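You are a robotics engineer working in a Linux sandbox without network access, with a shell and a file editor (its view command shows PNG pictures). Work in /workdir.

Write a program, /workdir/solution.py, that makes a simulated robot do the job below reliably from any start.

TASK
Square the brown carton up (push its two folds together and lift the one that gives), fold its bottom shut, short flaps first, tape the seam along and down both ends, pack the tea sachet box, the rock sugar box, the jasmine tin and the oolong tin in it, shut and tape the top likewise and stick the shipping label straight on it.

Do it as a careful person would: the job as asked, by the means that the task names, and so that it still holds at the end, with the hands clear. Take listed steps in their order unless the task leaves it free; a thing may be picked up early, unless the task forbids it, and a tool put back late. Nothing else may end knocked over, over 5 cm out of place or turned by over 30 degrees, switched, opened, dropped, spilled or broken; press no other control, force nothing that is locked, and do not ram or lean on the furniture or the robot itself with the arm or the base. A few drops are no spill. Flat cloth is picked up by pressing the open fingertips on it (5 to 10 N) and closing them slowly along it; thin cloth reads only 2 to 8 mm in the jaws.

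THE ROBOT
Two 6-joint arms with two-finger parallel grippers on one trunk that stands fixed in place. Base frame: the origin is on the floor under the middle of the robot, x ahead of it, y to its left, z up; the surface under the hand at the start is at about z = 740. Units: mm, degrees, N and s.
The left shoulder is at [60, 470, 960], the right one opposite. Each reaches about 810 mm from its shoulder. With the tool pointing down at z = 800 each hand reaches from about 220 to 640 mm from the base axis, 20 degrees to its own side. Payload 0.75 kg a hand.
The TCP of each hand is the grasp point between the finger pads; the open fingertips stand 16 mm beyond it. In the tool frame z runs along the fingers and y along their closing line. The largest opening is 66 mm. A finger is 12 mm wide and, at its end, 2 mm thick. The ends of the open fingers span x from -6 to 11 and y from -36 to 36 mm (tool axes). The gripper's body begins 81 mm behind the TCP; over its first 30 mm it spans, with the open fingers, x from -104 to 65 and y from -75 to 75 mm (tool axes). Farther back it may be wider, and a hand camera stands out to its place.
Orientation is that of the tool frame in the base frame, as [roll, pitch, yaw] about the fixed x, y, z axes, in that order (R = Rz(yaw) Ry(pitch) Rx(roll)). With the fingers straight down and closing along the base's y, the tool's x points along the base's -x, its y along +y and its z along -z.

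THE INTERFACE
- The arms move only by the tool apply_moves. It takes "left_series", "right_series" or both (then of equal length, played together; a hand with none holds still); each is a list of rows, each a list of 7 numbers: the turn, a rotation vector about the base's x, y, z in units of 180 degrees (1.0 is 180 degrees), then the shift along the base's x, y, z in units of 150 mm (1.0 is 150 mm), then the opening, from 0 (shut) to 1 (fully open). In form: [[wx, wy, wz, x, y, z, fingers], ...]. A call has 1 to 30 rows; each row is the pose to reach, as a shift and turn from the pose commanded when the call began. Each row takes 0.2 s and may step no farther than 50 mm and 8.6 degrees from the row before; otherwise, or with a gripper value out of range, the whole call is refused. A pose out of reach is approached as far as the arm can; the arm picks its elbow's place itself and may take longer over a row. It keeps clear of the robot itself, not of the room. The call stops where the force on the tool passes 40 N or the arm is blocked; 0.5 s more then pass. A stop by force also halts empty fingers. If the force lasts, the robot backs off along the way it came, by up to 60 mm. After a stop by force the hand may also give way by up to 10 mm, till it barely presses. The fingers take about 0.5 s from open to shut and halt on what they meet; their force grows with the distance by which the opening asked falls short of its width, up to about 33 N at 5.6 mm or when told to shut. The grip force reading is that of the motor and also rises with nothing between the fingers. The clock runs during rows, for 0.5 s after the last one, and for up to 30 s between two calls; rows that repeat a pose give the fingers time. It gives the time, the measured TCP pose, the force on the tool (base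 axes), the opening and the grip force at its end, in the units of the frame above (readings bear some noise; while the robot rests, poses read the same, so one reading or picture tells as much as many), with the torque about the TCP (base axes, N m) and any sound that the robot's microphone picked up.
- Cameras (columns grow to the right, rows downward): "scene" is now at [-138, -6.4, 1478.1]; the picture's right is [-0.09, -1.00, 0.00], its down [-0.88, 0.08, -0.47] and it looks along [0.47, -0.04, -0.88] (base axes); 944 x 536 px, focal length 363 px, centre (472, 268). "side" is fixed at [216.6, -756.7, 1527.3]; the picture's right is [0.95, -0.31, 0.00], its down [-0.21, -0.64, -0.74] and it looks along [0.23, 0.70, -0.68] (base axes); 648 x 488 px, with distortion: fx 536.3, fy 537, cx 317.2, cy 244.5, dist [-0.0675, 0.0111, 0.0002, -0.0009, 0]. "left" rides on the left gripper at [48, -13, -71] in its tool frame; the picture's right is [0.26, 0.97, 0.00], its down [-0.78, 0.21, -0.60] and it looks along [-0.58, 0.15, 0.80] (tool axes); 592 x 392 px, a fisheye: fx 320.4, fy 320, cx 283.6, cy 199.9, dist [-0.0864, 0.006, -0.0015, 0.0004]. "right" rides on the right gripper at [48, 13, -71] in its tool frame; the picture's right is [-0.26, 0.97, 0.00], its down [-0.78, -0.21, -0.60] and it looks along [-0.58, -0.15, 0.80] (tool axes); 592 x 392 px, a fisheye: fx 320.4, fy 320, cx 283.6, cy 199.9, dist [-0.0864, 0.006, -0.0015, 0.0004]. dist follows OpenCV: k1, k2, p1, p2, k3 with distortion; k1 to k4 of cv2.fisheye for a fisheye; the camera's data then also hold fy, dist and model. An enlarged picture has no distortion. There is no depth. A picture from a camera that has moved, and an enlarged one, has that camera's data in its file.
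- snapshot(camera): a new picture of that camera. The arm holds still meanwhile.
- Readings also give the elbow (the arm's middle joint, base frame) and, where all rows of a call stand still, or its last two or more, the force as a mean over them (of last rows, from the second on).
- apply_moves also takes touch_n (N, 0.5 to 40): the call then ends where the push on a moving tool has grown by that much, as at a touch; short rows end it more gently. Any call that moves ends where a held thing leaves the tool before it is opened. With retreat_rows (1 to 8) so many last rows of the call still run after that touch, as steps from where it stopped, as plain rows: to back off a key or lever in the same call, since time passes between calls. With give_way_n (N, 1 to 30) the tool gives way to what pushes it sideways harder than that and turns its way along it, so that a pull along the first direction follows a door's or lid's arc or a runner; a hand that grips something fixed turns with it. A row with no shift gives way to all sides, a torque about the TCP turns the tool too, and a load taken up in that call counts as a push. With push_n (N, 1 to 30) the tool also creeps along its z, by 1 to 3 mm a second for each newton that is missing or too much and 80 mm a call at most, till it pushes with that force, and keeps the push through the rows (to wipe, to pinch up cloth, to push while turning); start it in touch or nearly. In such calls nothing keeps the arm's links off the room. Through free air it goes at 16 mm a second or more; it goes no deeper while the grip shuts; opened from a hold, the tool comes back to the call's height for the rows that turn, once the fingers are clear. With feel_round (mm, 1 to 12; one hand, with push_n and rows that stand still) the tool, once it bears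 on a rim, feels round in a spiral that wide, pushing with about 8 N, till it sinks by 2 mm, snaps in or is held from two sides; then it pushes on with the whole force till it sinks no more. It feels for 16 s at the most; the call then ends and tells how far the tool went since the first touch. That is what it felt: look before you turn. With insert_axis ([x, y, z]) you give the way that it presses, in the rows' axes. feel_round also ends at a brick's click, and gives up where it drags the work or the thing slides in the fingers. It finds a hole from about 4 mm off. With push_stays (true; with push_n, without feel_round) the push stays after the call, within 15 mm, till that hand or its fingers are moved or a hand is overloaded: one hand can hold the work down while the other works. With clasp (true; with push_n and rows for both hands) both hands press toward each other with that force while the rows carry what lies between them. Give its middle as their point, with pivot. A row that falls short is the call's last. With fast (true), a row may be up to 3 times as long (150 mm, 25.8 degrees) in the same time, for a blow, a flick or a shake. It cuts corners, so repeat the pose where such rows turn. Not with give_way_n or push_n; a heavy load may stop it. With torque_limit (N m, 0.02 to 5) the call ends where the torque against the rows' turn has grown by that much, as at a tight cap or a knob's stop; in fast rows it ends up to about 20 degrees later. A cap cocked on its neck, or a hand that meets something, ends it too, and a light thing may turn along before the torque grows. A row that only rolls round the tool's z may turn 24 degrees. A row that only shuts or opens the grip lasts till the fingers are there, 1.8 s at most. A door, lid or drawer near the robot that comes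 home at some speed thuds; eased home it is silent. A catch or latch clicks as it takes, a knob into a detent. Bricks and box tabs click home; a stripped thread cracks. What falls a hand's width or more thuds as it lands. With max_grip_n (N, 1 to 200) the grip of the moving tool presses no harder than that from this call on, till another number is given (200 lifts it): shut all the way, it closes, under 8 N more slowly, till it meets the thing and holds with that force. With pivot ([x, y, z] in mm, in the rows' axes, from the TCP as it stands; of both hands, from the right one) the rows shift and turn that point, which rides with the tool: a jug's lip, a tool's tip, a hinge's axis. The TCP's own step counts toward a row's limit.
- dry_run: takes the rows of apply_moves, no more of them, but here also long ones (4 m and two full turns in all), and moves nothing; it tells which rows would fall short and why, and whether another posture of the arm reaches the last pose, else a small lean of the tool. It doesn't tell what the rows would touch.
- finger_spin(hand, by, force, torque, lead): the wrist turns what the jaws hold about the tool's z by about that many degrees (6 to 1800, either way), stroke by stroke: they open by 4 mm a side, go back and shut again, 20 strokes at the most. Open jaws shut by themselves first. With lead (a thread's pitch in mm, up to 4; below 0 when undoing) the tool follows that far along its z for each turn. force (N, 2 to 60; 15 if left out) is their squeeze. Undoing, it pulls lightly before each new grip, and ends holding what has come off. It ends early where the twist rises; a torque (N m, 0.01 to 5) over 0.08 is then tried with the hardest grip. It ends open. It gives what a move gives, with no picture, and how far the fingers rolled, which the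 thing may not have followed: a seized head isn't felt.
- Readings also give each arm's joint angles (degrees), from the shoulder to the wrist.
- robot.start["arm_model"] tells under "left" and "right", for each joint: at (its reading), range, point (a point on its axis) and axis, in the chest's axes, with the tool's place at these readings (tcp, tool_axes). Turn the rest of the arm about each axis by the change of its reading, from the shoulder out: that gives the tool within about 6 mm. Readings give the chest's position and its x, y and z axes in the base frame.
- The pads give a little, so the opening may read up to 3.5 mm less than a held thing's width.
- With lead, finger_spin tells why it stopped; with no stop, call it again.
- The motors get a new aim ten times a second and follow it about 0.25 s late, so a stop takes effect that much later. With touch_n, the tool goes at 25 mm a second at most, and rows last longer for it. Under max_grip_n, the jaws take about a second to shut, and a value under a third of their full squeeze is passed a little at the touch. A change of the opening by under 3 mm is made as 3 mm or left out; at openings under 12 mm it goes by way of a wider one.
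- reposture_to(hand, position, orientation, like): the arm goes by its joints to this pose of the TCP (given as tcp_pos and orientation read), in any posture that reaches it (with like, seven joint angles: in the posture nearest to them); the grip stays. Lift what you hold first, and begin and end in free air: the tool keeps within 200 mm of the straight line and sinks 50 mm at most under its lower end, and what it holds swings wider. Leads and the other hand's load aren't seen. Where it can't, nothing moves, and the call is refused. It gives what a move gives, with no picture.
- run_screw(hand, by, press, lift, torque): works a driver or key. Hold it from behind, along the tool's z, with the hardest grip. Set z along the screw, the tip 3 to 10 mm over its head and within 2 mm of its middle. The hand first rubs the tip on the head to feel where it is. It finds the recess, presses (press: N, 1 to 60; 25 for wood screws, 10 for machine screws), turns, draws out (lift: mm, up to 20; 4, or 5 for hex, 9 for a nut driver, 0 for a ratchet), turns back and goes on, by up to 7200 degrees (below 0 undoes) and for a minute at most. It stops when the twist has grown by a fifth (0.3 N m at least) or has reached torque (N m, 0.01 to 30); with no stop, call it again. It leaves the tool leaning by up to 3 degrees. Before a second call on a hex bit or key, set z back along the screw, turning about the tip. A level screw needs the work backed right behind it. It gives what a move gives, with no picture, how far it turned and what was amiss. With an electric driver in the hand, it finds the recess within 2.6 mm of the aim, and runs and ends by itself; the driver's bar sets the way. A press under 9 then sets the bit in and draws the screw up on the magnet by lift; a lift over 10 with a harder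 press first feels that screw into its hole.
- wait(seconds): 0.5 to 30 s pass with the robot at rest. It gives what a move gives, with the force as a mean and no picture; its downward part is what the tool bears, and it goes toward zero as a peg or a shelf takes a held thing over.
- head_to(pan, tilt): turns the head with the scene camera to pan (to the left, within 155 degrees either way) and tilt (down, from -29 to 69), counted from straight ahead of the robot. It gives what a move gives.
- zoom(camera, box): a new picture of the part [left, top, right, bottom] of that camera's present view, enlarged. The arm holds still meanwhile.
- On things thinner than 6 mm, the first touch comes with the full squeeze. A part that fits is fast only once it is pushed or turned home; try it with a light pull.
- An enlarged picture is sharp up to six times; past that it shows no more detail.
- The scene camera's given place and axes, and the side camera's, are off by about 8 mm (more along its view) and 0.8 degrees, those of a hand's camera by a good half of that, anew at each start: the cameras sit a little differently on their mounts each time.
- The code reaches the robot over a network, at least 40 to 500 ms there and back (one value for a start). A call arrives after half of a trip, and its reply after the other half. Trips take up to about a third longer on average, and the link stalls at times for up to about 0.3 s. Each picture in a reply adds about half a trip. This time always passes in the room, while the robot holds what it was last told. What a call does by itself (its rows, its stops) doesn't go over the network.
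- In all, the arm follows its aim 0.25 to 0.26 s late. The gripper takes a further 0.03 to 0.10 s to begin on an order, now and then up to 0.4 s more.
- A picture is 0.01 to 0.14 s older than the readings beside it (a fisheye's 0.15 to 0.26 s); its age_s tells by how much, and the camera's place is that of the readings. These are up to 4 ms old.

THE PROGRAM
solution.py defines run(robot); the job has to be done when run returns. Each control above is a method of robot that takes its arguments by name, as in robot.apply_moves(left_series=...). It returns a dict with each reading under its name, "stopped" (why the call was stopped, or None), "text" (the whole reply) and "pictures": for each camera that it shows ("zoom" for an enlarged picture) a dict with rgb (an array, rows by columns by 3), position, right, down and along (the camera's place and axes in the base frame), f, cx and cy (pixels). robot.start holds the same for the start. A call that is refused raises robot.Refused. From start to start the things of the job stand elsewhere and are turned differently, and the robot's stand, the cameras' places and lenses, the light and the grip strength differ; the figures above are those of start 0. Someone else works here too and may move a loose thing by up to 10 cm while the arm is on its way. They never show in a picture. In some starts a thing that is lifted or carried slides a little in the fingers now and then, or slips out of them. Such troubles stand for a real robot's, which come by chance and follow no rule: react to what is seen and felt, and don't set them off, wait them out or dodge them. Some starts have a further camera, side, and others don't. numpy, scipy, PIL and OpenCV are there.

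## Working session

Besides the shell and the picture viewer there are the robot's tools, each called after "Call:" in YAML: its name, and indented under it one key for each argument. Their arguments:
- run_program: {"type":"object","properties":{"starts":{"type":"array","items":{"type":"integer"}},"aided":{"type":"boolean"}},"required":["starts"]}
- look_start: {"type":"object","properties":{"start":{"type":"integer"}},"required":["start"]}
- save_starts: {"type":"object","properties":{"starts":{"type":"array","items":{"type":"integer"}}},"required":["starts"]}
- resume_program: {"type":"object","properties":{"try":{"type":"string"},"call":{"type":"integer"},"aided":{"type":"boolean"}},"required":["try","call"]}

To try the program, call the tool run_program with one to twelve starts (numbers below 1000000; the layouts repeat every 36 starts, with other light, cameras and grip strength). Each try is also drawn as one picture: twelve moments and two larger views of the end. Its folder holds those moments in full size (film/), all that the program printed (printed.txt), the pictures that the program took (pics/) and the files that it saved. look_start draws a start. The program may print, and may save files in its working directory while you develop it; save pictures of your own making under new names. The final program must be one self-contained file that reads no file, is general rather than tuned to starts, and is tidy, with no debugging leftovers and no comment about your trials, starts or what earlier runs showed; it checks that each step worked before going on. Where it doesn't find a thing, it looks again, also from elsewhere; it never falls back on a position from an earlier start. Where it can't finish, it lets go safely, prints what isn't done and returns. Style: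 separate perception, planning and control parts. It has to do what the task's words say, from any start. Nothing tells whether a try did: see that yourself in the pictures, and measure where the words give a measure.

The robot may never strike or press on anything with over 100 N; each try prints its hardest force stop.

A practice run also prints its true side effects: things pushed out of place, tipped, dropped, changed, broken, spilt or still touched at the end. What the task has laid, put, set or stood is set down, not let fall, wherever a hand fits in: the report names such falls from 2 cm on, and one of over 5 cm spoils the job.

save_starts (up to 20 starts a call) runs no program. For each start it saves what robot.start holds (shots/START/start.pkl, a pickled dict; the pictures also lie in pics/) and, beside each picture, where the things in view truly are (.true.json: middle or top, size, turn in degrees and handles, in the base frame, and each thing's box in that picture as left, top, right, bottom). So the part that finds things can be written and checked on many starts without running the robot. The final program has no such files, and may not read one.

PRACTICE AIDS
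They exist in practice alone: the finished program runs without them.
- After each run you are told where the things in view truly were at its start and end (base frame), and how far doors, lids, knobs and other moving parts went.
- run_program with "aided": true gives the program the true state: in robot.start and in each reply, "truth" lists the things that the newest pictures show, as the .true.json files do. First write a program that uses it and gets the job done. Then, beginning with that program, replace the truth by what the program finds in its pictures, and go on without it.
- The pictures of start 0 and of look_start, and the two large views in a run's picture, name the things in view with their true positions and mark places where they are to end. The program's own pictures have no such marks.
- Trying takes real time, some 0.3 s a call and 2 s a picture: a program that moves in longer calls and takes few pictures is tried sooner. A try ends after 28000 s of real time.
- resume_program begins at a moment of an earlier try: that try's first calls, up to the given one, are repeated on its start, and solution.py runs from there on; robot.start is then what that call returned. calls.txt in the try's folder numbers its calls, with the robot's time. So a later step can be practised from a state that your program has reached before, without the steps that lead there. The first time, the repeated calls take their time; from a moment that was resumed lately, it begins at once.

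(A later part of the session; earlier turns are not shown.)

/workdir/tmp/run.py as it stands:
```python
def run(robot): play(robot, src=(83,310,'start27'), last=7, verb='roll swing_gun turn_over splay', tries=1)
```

```bash
cd /workdir && wc -l src/* && cat bld.sh go.sh
```

```text
   201 src/a_geom.py
   274 src/b_control.py
   155 src/c_camera.py
   132 src/d_shapes.py
   154 src/e_fit.py
   251 src/e_seek.py
   148 src/f_room.py
   460 src/g_ways.py
   158 src/h_crew.py
   568 src/i_job.py
   140 src/z_dev.py
  2641 total
#!/bin/bash
# usage: bld.sh [exp/file.py] -> solution.py from src/[a-y]_*.py (+ dev harness + experiment)
if [ -n "$1" ]; then cat src/[a-y]_*.py src/z_dev.py "$@" > solution.py; else cat src/[a-y]_*.py > solution.py; fi; python3 -m py_compile solution.py
#!/bin/bash
# usage: go.sh "args of play"  -> dev solution.py
echo "def run(robot): play(robot, $1)" > tmp/run.py; ./bld.sh tmp/run.py
```

```bash
cd /workdir
cat src/i_job.py
```

```text
# ======================================================================================
# The job: its steps
# ======================================================================================

WORK_PLACES = (345, 365, 325, 385), (-20, 0, -40, 20, -60, 45), (142, 135, 150)
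SETTING = 3  # seconds for which a crease is held bent, so that it springs back less
FLIP_PLACES = (340, 320, 360, 300), (-20, 0, 20, 45), (90,)


class Job(Crew):
    """Each step first looks at how things stand, so that it can be tried again; it raises Trouble if it fails."""

    def __init__(self, robot):
        super().__init__(robot)
        self.held = {}  # for each hand that carries something, its name and how it lies in the tool
        self.packed = []

    def steps(self):
        return [('look the table over', self.survey), ('clear the goods out of the way', self.clear_table),
                ('square the carton up', self.square_up), ('stand it bottom up', self.stand_up),
                ('fold its bottom shut', self.shut_bottom), ('tape the bottom', self.tape),
                ('turn the carton upright', self.turn_over), ('open its top wide', self.splay),
                ('pack the goods', self.pack), ('shut the top', self.shut_top), ('tape the top', self.tape),
                ('stick the label on', self.label), ('take the hands away', self.park)]

    def persist(self, step, tries=4):
        for left in reversed(range(tries)):
            try:
                return step()
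            except Trouble:
                self.withdraw()
                if not left:
                    raise

    def withdraw(self):
        """Frees the hands after a mishap; only the tape gun stays in its hand."""
        for hand in HANDS:
            name = self.held.get(hand, [None])[0] if self.motion[hand].opening > 10 else None
            if name in GOODS:
                self.motion.feel(hand, -Z, 250, step=6)
            if name != GUN:
                self.held.pop(hand, None)
                self.loads.pop(hand, None)
                self.back_off(hand)

    def take(self, hand, name, held, balls):
        self.held[hand], self.loads[hand] = (name, held), balls

    def release(self, hand, opening):
        self.motion.grip(hand, opening, max_grip_n=200)
        self.held.pop(hand, None)
        self.loads.pop(hand, None)

    def check_width(self, hand, width, what, within=6):
        if abs(self.motion[hand].opening - width) > within:
            raise Trouble(f'the {hand} hand does not hold the {what}')

    def check_arrival(self, *hands, within=10):
        if any(np.linalg.norm(self.motion[hand].miss()) > within for hand in hands):
            raise Trouble('a hand was held back')

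    # ---- The goods

    def unpacked(self):
        return [name for name in GOODS if name not in self.packed]

    def pick_up(self, hand, name, held):
        grasp = holding(self.world[name], held, FULL_OPENING)
        self.motion.go(hand, raised(grasp, 45))
        self.motion.settle(hand)
        self.motion.go(hand, grasp, step=10, free=False)
        self.check_arrival(hand)
        self.motion.grip(hand, 0, max_grip_n=12)
        self.check_width(hand, width_in(held), name)
        self.take(hand, name, held, cover([held]))
        self.motion.shift(hand, Z * 62, step=15)

    def put_down(self, hand, goal):
        name, held = self.held[hand]
        self.motion.go(hand, raised(goal, 48))
        self.motion.go(hand, goal, step=8, free=False)
        self.check_width(hand, width_in(held), name)
        self.world[name] = Pose(self.motion[hand].p, goal.R).place(held)
        self.release(hand, min(width_in(held) + 9, FULL_OPENING))
        self.motion.shift(hand, Z * 52, step=15)

    def stow(self, name):
        hand, held, target = self.approach(name, partial(removals, self.world, name),
                                           lambda option: [carrying(option[0], self.world[name], *option[1:])])
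        self.pick_up(hand, name, held)
        end = raised(holding(target, held), 2)
        self.motion.go(hand, raised(end, 60), step=18)
        self.put_down(hand, end)
        self.world[name] = target

    def clear_table(self):
        """Brings the goods that are still to be packed to where they are handy but not in the way."""
        for _ in range(10):
            for name in self.take_stock(GUN, FEEDER, *self.unpacked()):
                self.locate(name)
            self.packed += [name for name in self.unpacked() if self.world.in_box(self.world[name].p)]
            astray = [name for name in self.unpacked() if not is_stowed(self.world[name], 12)]
            if not astray:
                return
            astray.sort(key=lambda name: -self.world[name].p[1])
            self.stow(next((name for name in astray if next(removals(self.world, name), None)), astray[0]))
        raise Trouble('the goods are still in the way')

    # ---- Erecting the carton

    def square_up(self):
        self.clear_table()
        if is_flat(self.inspect(loose=20)):
            self.drag_into_place()
        if self.world[CARTON].opened < 78:
            self.approach(CARTON, lambda: [None], lambda _: each_hand(beside_folds(self.world[CARTON], 14, 60)))
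            tube = self.world[CARTON]
            self.raise_fold(tube, *(self.push_folds(tube) if is_flat(tube) else self.meet_folds(tube)))
            if self.inspect(tube._replace(opened=85), loose=20).opened < 78:
                raise Trouble('the carton sprang back')

    def drag_into_place(self):
        place = choose(places(self.world[CARTON], (375, 395, 360), (0, -20, 20, 45, 70), (0, -10, 10, -20)),
                       squaring_ways, self.world.blocks(), 0.7)
        for _ in range(6):
            if stands_at(self.world[CARTON], place, 12):
                return
            option = self.approach(CARTON, lambda: itertools.product((13, 8, 5), (0, 25, -25, 50, -50)),
                                   lambda option: drag_ways(*drag(self.world[CARTON], place, *option)))
            stations, spread = drag(self.world[CARTON], place, *option)
            self.motion.together(dragging(stations[0], spread, 15))
            self.motion.together(dragging(stations[0], spread), *[dragging(tube, spread, 0, 8) for tube in stations],
                                 step=10, turn=3, free=False)
            self.motion.together(dragging(stations[-1], spread), dragging(stations[-1], spread, 60), step=15)
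            self.inspect(stations[-1], loose=0.1)
        raise Trouble('the flat carton does not come along')

    def push_folds(self, tube):
        """Pushes the folds together till the right one can be lifted. Returns the foot and the hinge for raising it."""
        motion, left = self.motion, tube.left
        motion.together(beside_folds(tube, 14, 15))
        table = {}
        for hand in HANDS:
            motion.feel(hand, -Z, 25)
            table[hand] = motion[hand].at(TOE)[2]
        tips = tube.folds()

        def pushing(force, gap=0, up=0):
            return {hand: at_fold(hand, tube, tips[hand] + left * OUTWARD[hand] * gap + Z * up,
                                  -left * OUTWARD[hand] * force - Z * 4 * (hand == LEFT and not up)) for hand in HANDS}

        for height in (6.5, 7.5, 5.5, 6.5, 8.5, 4.5):
            tips = {hand: at_height(tips[hand], table[hand] + height * (hand == RIGHT)) for hand in HANDS}
            motion.together(pushing(0, 10, 12))
            motion.together(pushing(0, 10), step=4, free=False)
            motion.together(pushing(0, -6), step=4, free=False)
            tips = {hand: tip + left * (left @ (motion[hand].at(TOE) - tip)) for hand, tip in tips.items()}
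            for force in (10, 20, 28):
                motion.together(pushing(force), free=False)
            hinge = tips[RIGHT] + left * 150
            motion.go(RIGHT, on_arc(tube, hinge, 16, left * 26), step=6, free=False)
            if (motion[LEFT].at(TOE) - motion[RIGHT].at(TOE)) @ left > 335:
                return motion[LEFT].at(TOE), hinge
            motion.go(RIGHT, on_arc(tube, hinge, 16), step=8, free=False)
            motion.together(pushing(0, 12, 20))
        raise Trouble('the folds do not give')

    def meet_folds(self, tube):
        self.motion.together(beside_folds(tube, 14, 10))
        self.motion.together(beside_folds(tube, 2, 6), step=6, free=False)
        return tube.at(112, 6), tube.at(-112, 8)

    def raise_fold(self, tube, foot, hinge):
        """Raises the right fold, and bends the walls on so far that they spring back to square."""
        motion, left = self.motion, tube.left
        motion.together(*[raising_fold(tube, foot, hinge, angle) for angle in (24, 32, 45, 58, 70, 80) if angle > tube.opened],
                        step=8, free=False)
        motion.go(RIGHT, on_arc(tube, hinge, 90, left * 2 - Z * 11), step=8, free=False)
        motion.go(LEFT, motion.shifted(LEFT, left * 50 + Z * 5, force=NO_FORCE), step=6)
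        motion.shift(LEFT, Z * 150 + left * 20)
        motion.go(RIGHT, *[on_arc(tube, hinge, angle, (left * cos(angle) - Z * sin(angle)) * 7 - Z * 4)
                           for angle in (105, 120, 135, 147)], step=8, free=False)
        motion.rest(SETTING)
        motion.go(RIGHT, *[on_arc(tube, hinge, angle, up=(147 - angle) * 0.15) for angle in (130, 115, 100, 85)], step=8, free=False)
        motion.shift(RIGHT, Z * 60)

    def stand_up(self):
        if isinstance(self.inspect(), Box):
            return
        self.square_up()
        ends = places(Box(0, 0, 90), (290, 310, 275), (0, -20, 20, 40), (90,))
        box = self.approach(CARTON, lambda: ends, lambda box: standing_ways(self.world[CARTON], box))
        motion, tube = self.motion, self.world[CARTON]
        poses = standing_up(tube, box)
        try:
            motion.together(pinching_ends(poses[0], 50, 68, 8))
            motion.together(pinching_ends(poses[0], 50), step=12, free=False)
            motion.together(*[pinching_ends(poses[0], opening) for opening in (12, 0, 0)], free=False)
            for hand in HANDS:
                self.check_width(hand, BOARD, 'flap', 3)
            motion.together(*[pinching_ends(pose, 0) for pose in poses[1:]], step=16, turn=4.5, free=False)
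            motion.together(*[pinching_ends(poses[-1], opening) for opening in (15, 40, 40)], free=False)
            motion.together(pinching_ends(poses[-1], 40, up=48), step=14)
        except Trouble:
            self.withdraw()
        if not isinstance(self.inspect(box, tube), Box):
            raise Trouble('the carton does not stand')

    # ---- Moving the standing carton

    def bring_box(self, ways_at, spots):
        """Brings the carton to where the ways that are to follow have room, unless they have it already."""
        blocks = self.world.blocks(CARTON, *self.packed)
        place = choose(places(self.world[CARTON]._replace(skew=0), *spots), ways_at, blocks, 0.85)
        room = min(rate(way, blocks)[0] for way in ways_at(place))
        for share in (0.6, 0.4, 0.2, 0):
            box = self.world[CARTON]
            if stands_at(box, place, 45) and all(rate(way, blocks)[0] > share * room for way in ways_at(box._replace(skew=0))):
                return box
            (self.slide_box if min(box.far, box.near) > 30 else self.lead_box)(place)
            self.inspect(box._replace(x=place.x, y=place.y, yaw=place.yaw))
        raise Trouble('the carton does not come along')

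    def lead_box(self, place):
        """Leads the open carton by a flap, best by a short one, as that squares it further."""
        def way(option):
            hand, grip = option
            stations = shifts(self.world[CARTON], place)
            return Way(hand, [grip(stations[0], 40, 75), *[grip(box, 40) for box in stations], grip(stations[-1], 30, 65)])

        grips = [(RIGHT, steadying)] if self.world[CARTON].near < -25 else [
            (HANDS[flap % 2], partial(pinching_flap, flap, sign))
            for flap in (1, 0, 3, 2) for sign in (1, -1) if abs(self.world[CARTON].flaps[flap]) < 25]
        hand, goals, *_ = way(self.approach(CARTON, lambda: grips, lambda option: [way(option)], *self.packed))
        self.pinch(hand, *goals[:2])
        self.motion.go(hand, *[raised(goal, 3)._replace(opening=0) for goal in goals[1:-1]], goals[-2]._replace(opening=0),
                       step=12, turn=4, free=False)
        self.motion.grip(hand, 30)
        self.motion.go(hand, goals[-1], step=12)

    def pinch(self, hand, before, at):
        self.motion.go(hand, before)
        self.motion.go(hand, at, step=12, free=False)
        self.check_arrival(hand)
        self.motion.go(hand, *[at._replace(opening=opening) for opening in (12, 0, 0)], free=False, max_grip_n=200)
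        self.check_width(hand, BOARD, 'flap', 3)

    def slide_box(self, place):
        """Slides the shut carton between both hands."""
        self.approach(CARTON, lambda: [None], lambda _: each_hand(
            clasping(self.world[CARTON], 14, up=75), *map(clasping, shifts(self.world[CARTON], place)), clasping(place, 35, up=80)),
            *self.packed)
        motion, stations = self.motion, shifts(self.world[CARTON], place)
        motion.together(clasping(stations[0], 14, up=45))
        motion.together(clasping(stations[0], 14), step=14, free=False)
        self.check_arrival(*HANDS)
        motion.together(clasping(stations[0]), clasping(stations[0], 0, 5), step=5, free=False)
        motion.together(*[clasping(box, 0, 5, 4) for box in stations], clasping(place, 0, 5), step=14, turn=4, free=False)
        motion.together(clasping(place), clasping(place, 25), clasping(place, 35, up=80), step=10)

    def turn_over(self):
        self.clear_table()
        if self.inspect().rim == UPRIGHT:
            return
        spots = (340, 320, 300, 280), (-20, 0, 20, 45, 70), (90,)
        end = choose(places(self.world[CARTON], *spots), lambda end: flipping_ways(end._replace(x=340, y=0), end),
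                     self.world.blocks(CARTON), 0.85)
        self.bring_box(lambda box: flipping_ways(box, end), FLIP_PLACES)
        self.approach(CARTON, lambda: [None], lambda _: flipping_ways(self.world[CARTON], end))
        motion, start = self.motion, self.world[CARTON]
        try:
            motion.together(flipping(start, 90, 25, up=20), flipping(start, 90, 20))
            motion.settle(*HANDS)
            motion.together(flipping(start, 90), flipping(start, 90, 0, 8), step=5, free=False)
            motion.together(*turning_over(start, end, 8), flipping(end, -90, 0, 8), step=14, turn=5, free=False)
            motion.together(flipping(end, -90), flipping(end, -90, 25), step=6)
            motion.together(flipping(end, -90, 60, up=150))
        except Trouble:
            self.withdraw()
        if self.inspect(end.folded(0, 0, 0, 0)._replace(rim=UPRIGHT), start).rim != UPRIGHT:
            raise Trouble('the carton was not turned over')

    # ---- The flaps

    def fold_short_flaps(self, rest):
        self.approach(CARTON, lambda: [None], lambda _: short_flap_ways(self.world[CARTON]), *self.packed)
        motion, box = self.motion, self.world[CARTON]
        motion.together(*[at_short_flap(box, *station) for station in SHORT_START])
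        deep = SHORT_OVERBEND if box.rim == ON_FLAPS else ()
        motion.together(*[at_short_flap(box, *station) for station in (*SHORT_FOLD, *deep)], step=8, free=False)
        motion.rest(SETTING)
        motion.together(*[at_short_flap(box, *station) for station in SHORT_LEAVE], step=12)
        box = self.inspect(box._replace(left=rest, right=rest), loose=(20, 20, 5, 5))
        if min(box.left, box.right) < rest - 25:
            raise Trouble('a short flap is not folded in')

    def shut_bottom(self):
        self.inspect(loose=15)
        self.bring_box(lambda box: taping_ways(box) + short_flap_ways(box) + long_flap_ways(box), WORK_PLACES)
        self.fold_short_flaps(88)
        self.approach(CARTON, lambda: [None], lambda _: long_flap_ways(self.world[CARTON]))
        motion, box = self.motion, self.world[CARTON]
        motion.together(at_long_flaps(box, 0, 25))
        for angle in (15, 30, 45, 60, 75, 90, 100):
            motion.together(at_long_flaps(box, angle), step=8, free=False)
            self.check_arrival(*HANDS, within=18)
        motion.rest(SETTING)
        motion.together(*[at_long_flaps(box, *station) for station in LEAVING_FLAP], step=10)
        self.check_long_flaps(box, 53)

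    def check_long_flaps(self, box, rest):
        box = self.inspect(box.folded(88, 88, rest, rest), loose=(1, 1, 20, 20))
        if min(box.far, box.near) < 33:
            raise Trouble('a long flap is not folded in')

    def splay(self):
        """Bends the long flaps outward, so that a hand fits between them."""
        self.inspect(loose=15)
        self.bring_box(splaying_ways, ((335, 350, 320), (10, -10, 30), (140, 132, 148)))
        self.approach(CARTON, lambda: [None], lambda _: splaying_ways(self.world[CARTON]))
        box = self.world[CARTON]
        ways = {way.hand: way.goals for way in splaying_ways(box)}
        self.motion.move({hand: goals[:2] for hand, goals in ways.items()}, step=12)
        self.motion.move({hand: goals[2:] for hand, goals in ways.items()}, step=9)
        box = self.inspect(box._replace(far=-48, near=-48), loose=(5, 5, 20, 20))
        if max(box.far, box.near) > -35:
            raise Trouble('a long flap is not bent out')

    def pack(self):
        self.inspect()
        self.clear_table()
        self.bring_box(packing_ways, ((335, 350, 320), (35, 20, 50), (140, 132, 148)))
        self.approach(CARTON, lambda: [None], lambda _: packing_ways(self.world[CARTON])[:1], *self.packed)
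        self.pinch(RIGHT, steadying(self.world[CARTON], 50, 76), steadying(self.world[CARTON], 50))
        self.loads[RIGHT] = NO_BALLS
        self.locate(CARTON, loose=3)
        for name in self.unpacked():
            self.put_in(name, BERTHS[name])
        self.release(RIGHT, 40)
        self.motion.go(RIGHT, backed(self.motion[RIGHT].goal, 70), step=14)

    def put_in(self, name, berth):
        motion, box = self.motion, self.world[CARTON]
        held = self.approach(name, lambda: grasps(self.world[name], [berth.lean]),
                             lambda held: [picking(LEFT, self.world[name], held)._replace(bend=1)])
        self.pick_up(LEFT, name, held)
        goals = setting_in(box, held, berth)
        self.begin([Way(LEFT, goals, bend=1)], CARTON, *GOODS)
        motion.go(LEFT, goals[1], step=18)
        motion.settle(LEFT)
        self.put_down(LEFT, goals[-1])
        self.packed.append(name)
        if berth.shoved:
            motion.go(LEFT, *shoving(box, berth.shoved), step=9, free=False)
            self.world[name] = self.world[name]._replace(p=at_height(box.at(np.sign(berth.shoved) * 82), self.world[name].p[2]))
        motion.go(LEFT, goals[1]._replace(opening=None), goals[0]._replace(opening=None), step=18)

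    def shut_top(self):
        """The short flaps spring up, so the right hand's rail holds them down till the far long flap is over them."""
        self.inspect(loose=15)
        self.bring_box(lambda box: taping_ways(box) + short_flap_ways(box) + shutting_ways(box), WORK_PLACES)
        self.fold_short_flaps(58)
        self.approach(CARTON, lambda: [None], lambda _: shutting_ways(self.world[CARTON]), *self.packed)
        motion, box = self.motion, self.world[CARTON]
        motion.go(LEFT, far_flap(box, box.far, 32))
        motion.go(RIGHT, railing(box, 110))
        motion.settle(RIGHT)
        motion.go(RIGHT, railing(box, 50), railing(box, 25, 3), railing(box, 4, 7), step=8, free=False)
        motion.go(LEFT, *[far_flap(box, angle) for angle in np.linspace(box.far, 50, 5)], step=10, free=False)
        self.check_arrival(LEFT, within=18)
        motion.go(RIGHT, railing(box, 15, back=5), railing(box, 50, back=35), railing(box, 70, back=110), step=10)
        motion.go(LEFT, far_flap(box, 70), far_flap(box, 90, force=10), step=10, free=False)
        self.check_arrival(LEFT, within=18)
        motion.go(RIGHT, raised(near_flap(box, box.near, 60), 90), near_flap(box, box.near, 35))
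        motion.go(RIGHT, *[near_flap(box, angle) for angle in np.linspace(box.near, 70, 6)], near_flap(box, 90, force=10),
                  step=10, free=False)
        self.check_arrival(RIGHT, within=18)
        motion.together(*[{LEFT: far_flap(box, *station), RIGHT: near_flap(box, *station)} for station in LEAVING_FLAP], step=10)
        self.check_long_flaps(box, 47)

    # ---- The tape

    def take_gun(self):
        options = list(itertools.product((10, 16, 6), (-45, -25, -65)))
        option = self.approach(GUN, lambda: options, lambda option: [fetching(self.world[GUN], *option)])
        motion, goals = self.motion, fetching(self.world[GUN], *option).goals
        for goal in goals[1:3]:
            motion.go(RIGHT, goal, step=12)
            motion.settle(RIGHT)
        self.check_arrival(RIGHT)
        motion.go(RIGHT, *[goals[2]._replace(opening=opening) for opening in (25, 0, 0)], free=False, max_grip_n=200)
        self.check_width(RIGHT, 22, GUN, 4)
        self.take(RIGHT, GUN, GUN_HELD, gun_balls(GUN_HELD))
        motion.go(RIGHT, *goals[3:], step=15, free=False)

    def gauge_gun(self):
        """Looks how the gun lies in the hand, as it can slide and turn there."""
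        arm, held = self.motion[RIGHT], self.held[RIGHT][1]
        self.check_width(RIGHT, 22, GUN, 5)
        tool = Pose(arm.p, arm.R)
        pictures = self.sight.pictures(tool.at(*held.p), 190, [RIGHT])
        held = find_gun_in_hand(pictures, tool, held, self.world.blocks(GUN)) or held
        self.take(RIGHT, GUN, held, gun_balls(held))
        return held

    def roll(self, box, stations, normal, force, sunk=0):
        """Runs the roller along a face and presses on it, making up for the tape's drag and the grip's give."""
        arm = self.motion[RIGHT]
        for station in stations:
            goal = rolling(box, self.held[RIGHT][1], *station)
            for _ in range(3):
                self.motion.go(RIGHT, goal._replace(p=goal.p - normal * sunk, force=-normal * force),
                               step=6, turn=3.5, free=False)
                miss = arm.miss(goal.point)
                sunk = np.clip(sunk + 0.7 * miss @ normal, -8, 18)
                arm.steer(0.7 * (miss - normal * (miss @ normal)))
                if np.linalg.norm(miss) < 7:
                    break
            if np.linalg.norm(miss - normal * (miss @ normal)) > 12:
                raise Trouble('the tape gun is held back')
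        return sunk

    def swing_gun(self, box, stations, trim=None):
        """Takes the roller through the air; of what was steered since the trim was taken, only the sideways part stays."""
        arm = self.motion[RIGHT]
        if trim is not None:
            arm.steer(trim - arm.trim[0] + box.across * ((arm.trim[0] - trim) @ box.across))
        self.motion.go(RIGHT, *[rolling(box, self.held[RIGHT][1], *station) for station in stations],
                       step=8, turn=4, free=False)

    def tape(self):
        motion = self.motion
        self.inspect(loose=(1, 1, 15, 15))
        if RIGHT not in self.held:
            self.bring_box(taping_ways, WORK_PLACES)
            self.take_gun()
        held = self.gauge_gun()
        self.approach(CARTON, lambda: [None], lambda _: taping_ways(self.world[CARTON], held), GUN, *self.packed)
        box = self.world[CARTON]
        motion.go(LEFT, astride(box, 75))
        motion.settle(LEFT)
        self.loads[LEFT] = NO_BALLS
        motion.go(LEFT, *[astride(box, *station) for station in ((45,), (32, 64, 5), (15, 56, 12), (0, 52, 12))], step=8, free=False)
        self.check_arrival(LEFT, within=12)
        self.world[CARTON] = box.folded(90, 90, 90, 90)
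        box = self.locate(CARTON)
        self.run_tape(box)
        motion.go(LEFT, motion.shifted(LEFT, Z * 70, force=NO_FORCE), step=10)
        del self.loads[LEFT]
        self.begin([Way(RIGHT, [rolling(box, self.held[RIGHT][1], -250, 110, 100)], bend=-1)], GUN)
        self.lay_gun_down()
        self.check_tape()

    def check_tape(self):
        box = self.inspect(loose=(1, 1, 15, 15))
        near, = self.close_pictures(CARTON)
        if min(box.far, box.near) < 80 or not tape_shown(near, box, 0):
            raise Trouble('the tape does not hold the seam')
        options = itertools.product((35, 50), (0, 25, -25, 45), (0, 90, -90, 180))
        option = choose(options, lambda option: [Way(RIGHT, [viewing_end(box, *option)] * 2)], self.world.blocks())
        self.begin([Way(RIGHT, [viewing_end(box, *option)] * 2)])
        far = self.sight.picture(self.sight.shot(RIGHT))
        if not (tape_shown(near, box, 1) and tape_shown(far, box, -1)):
            raise Trouble('the tape does not run down both ends')

    def run_tape(self, box):
        """Up one end, along the seam and down the other end, where the tape is cut."""
        motion = self.motion
        motion.go(RIGHT, *[rolling(box, self.held[RIGHT][1], *station) for station in BEFORE_END[:2]])
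        self.gauge_gun()
        motion.go(RIGHT, rolling(box, self.held[RIGHT][1], *BEFORE_END[2]))
        motion.settle(RIGHT, within=2)
        trim = motion[RIGHT].trim[0]
        self.start_tape(box)
        self.swing_gun(box, OVER_EDGE, trim)
        self.gauge_gun()
        sunk = self.roll(box, FIRST_HALF, Z, 7)
        motion.go(LEFT, motion.shifted(LEFT, Z * 45, force=NO_FORCE), step=10)
        motion.go(LEFT, motion.shifted(LEFT, box.across * 110 + Z * 10), beside_tape(box, 40))
        motion.go(LEFT, beside_tape(box, 2), beside_tape(box, 0, 12), step=8, free=False)
        self.roll(box, SECOND_HALF, Z, 7, sunk)
        self.swing_gun(box, OFF_EDGE, trim)
        self.roll(box, OFF_EDGE[-1:], NO_FORCE, 0)
        sunk = self.roll(box, down_end(box), box.along, 6)
        motion.sounds.clear()
        for cut in CUTS:
            sunk = self.roll(box, [cut], box.along, 5, sunk)
            if 'snap' in motion.sounds:
                break
        self.swing_gun(box, AFTER_END[:1], trim)
        motion.go(RIGHT, *[rolling(box, self.held[RIGHT][1], *station) for station in AFTER_END[1:]])

    def start_tape(self, box):
        """Rolls up the first end, harder each time, till the tape is heard to come off its roll."""
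        for force in (4.5, 6, 7.5):
            self.motion.sounds.clear()
            sunk = self.roll(box, UP_END[:3], -box.along, force)
            if 'rip' in self.motion.sounds:
                return self.roll(box, UP_END[3:], -box.along, force, sunk)
            self.swing_gun(box, BEFORE_END[2:])
        raise Trouble('the tape does not stick')

    def lay_gun_down(self):
        motion, place, held = self.motion, self.world[GUN], self.gauge_gun()

        def way(option):
            turn, lean, spin = option
            goals = raising(place._replace(R=rot(Z, turn) @ place.R), held, lean, spin, 0)[::-1]
            return Way(RIGHT, goals + [raised(goals[-1], 75)._replace(opening=50)], gun_balls(held), -1)

        options = itertools.product((0, 8, -8), (16, 10), (-45, -25, -65))
        goals = way(option := choose(options, lambda option: [way(option)], self.world.blocks(GUN))).goals
        self.begin([way(option)], GUN)
        motion.settle(RIGHT)
        motion.go(RIGHT, *goals[1:-1], step=15, free=False)
        motion.grip(RIGHT, 30)
        self.release(RIGHT, 50)
        motion.go(RIGHT, goals[-1], step=20)
        self.locate(GUN, [RIGHT])

    # ---- The label

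    def label(self):
        motion, box = self.motion, self.inspect(loose=0.1)
        roll = self.approach(FEEDER, lambda: (1, -1), lambda roll: label_ways(self.world[FEEDER], box, roll), CARTON, *self.packed)
        at = partial(at_feeder, self.world[FEEDER], roll)
        motion.go(RIGHT, at(-25, 3, 30))
        motion.settle(RIGHT)
        motion.go(RIGHT, at(17, -3, 30), step=10)
        motion.settle(RIGHT)
        motion.go(RIGHT, *[at(17, -3, opening) for opening in (12, 0, 0)], free=False, max_grip_n=200)
        motion.go(RIGHT, at(10, 15, 0), at(0, 60, 0), at(-20, 130, 0), step=8, free=False)
        self.loads[RIGHT] = vec((0, 0, 45, 40), (0, 0, 90, 40))
        self.begin(label_ways(self.world[FEEDER], box, roll)[1:], CARTON, *self.packed)
        box = self.locate(CARTON)
        motion.go(RIGHT, laying(box, roll, *LAYING[0]))
        motion.settle(RIGHT)
        motion.go(RIGHT, *[laying(box, roll, *station) for station in LAYING[1:]], step=6, free=False)
        self.begin([Way(LEFT, [dabbing(box, 40, 0, 100), dabbing(box, 40, 0, 0), dabbing(box, -50, 0, 0)])], CARTON, *self.packed)
        self.dab(box, 40, 0)
        self.dab(box, 0, 0, stay=True)
        self.release(RIGHT, 10)
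        motion.go(RIGHT, laying(box, roll, -55, 8, 10), laying(box, roll, -75, 12, 10), step=5, free=False)
        motion.go(RIGHT, laying(box, roll, -130, 60, 10))
        self.park(RIGHT)
        for along, across in ((-25, 0), (-48, 22), (-48, -22), (0, -22), (45, -22), (45, 22), (0, 22)):
            self.dab(box, along, across)
        motion.shift(LEFT, Z * 80, free=False)
        self.inspect(loose=0.1)

    def dab(self, box, along, across, stay=False):
        self.motion.go(LEFT, self.motion[LEFT].goal._replace(force=NO_FORCE), raised(self.motion[LEFT].goal, 14)._replace(force=NO_FORCE),
                       dabbing(box, along, across, 14))
        self.motion.go(LEFT, dabbing(box, along, across, 2), dabbing(box, along, across, 0, 6), step=6, free=False)


def run(robot):
    job = Job(robot)
    steps = job.steps()
    for index, (_, step) in enumerate(steps):
        try:
            job.persist(step)
        except Trouble as trouble:
            print(f'Stopped, as {trouble}. Not done: ' + '; '.join(name for name, _ in steps[index:]))
            return
    print('The carton is packed, taped and labelled.')
```

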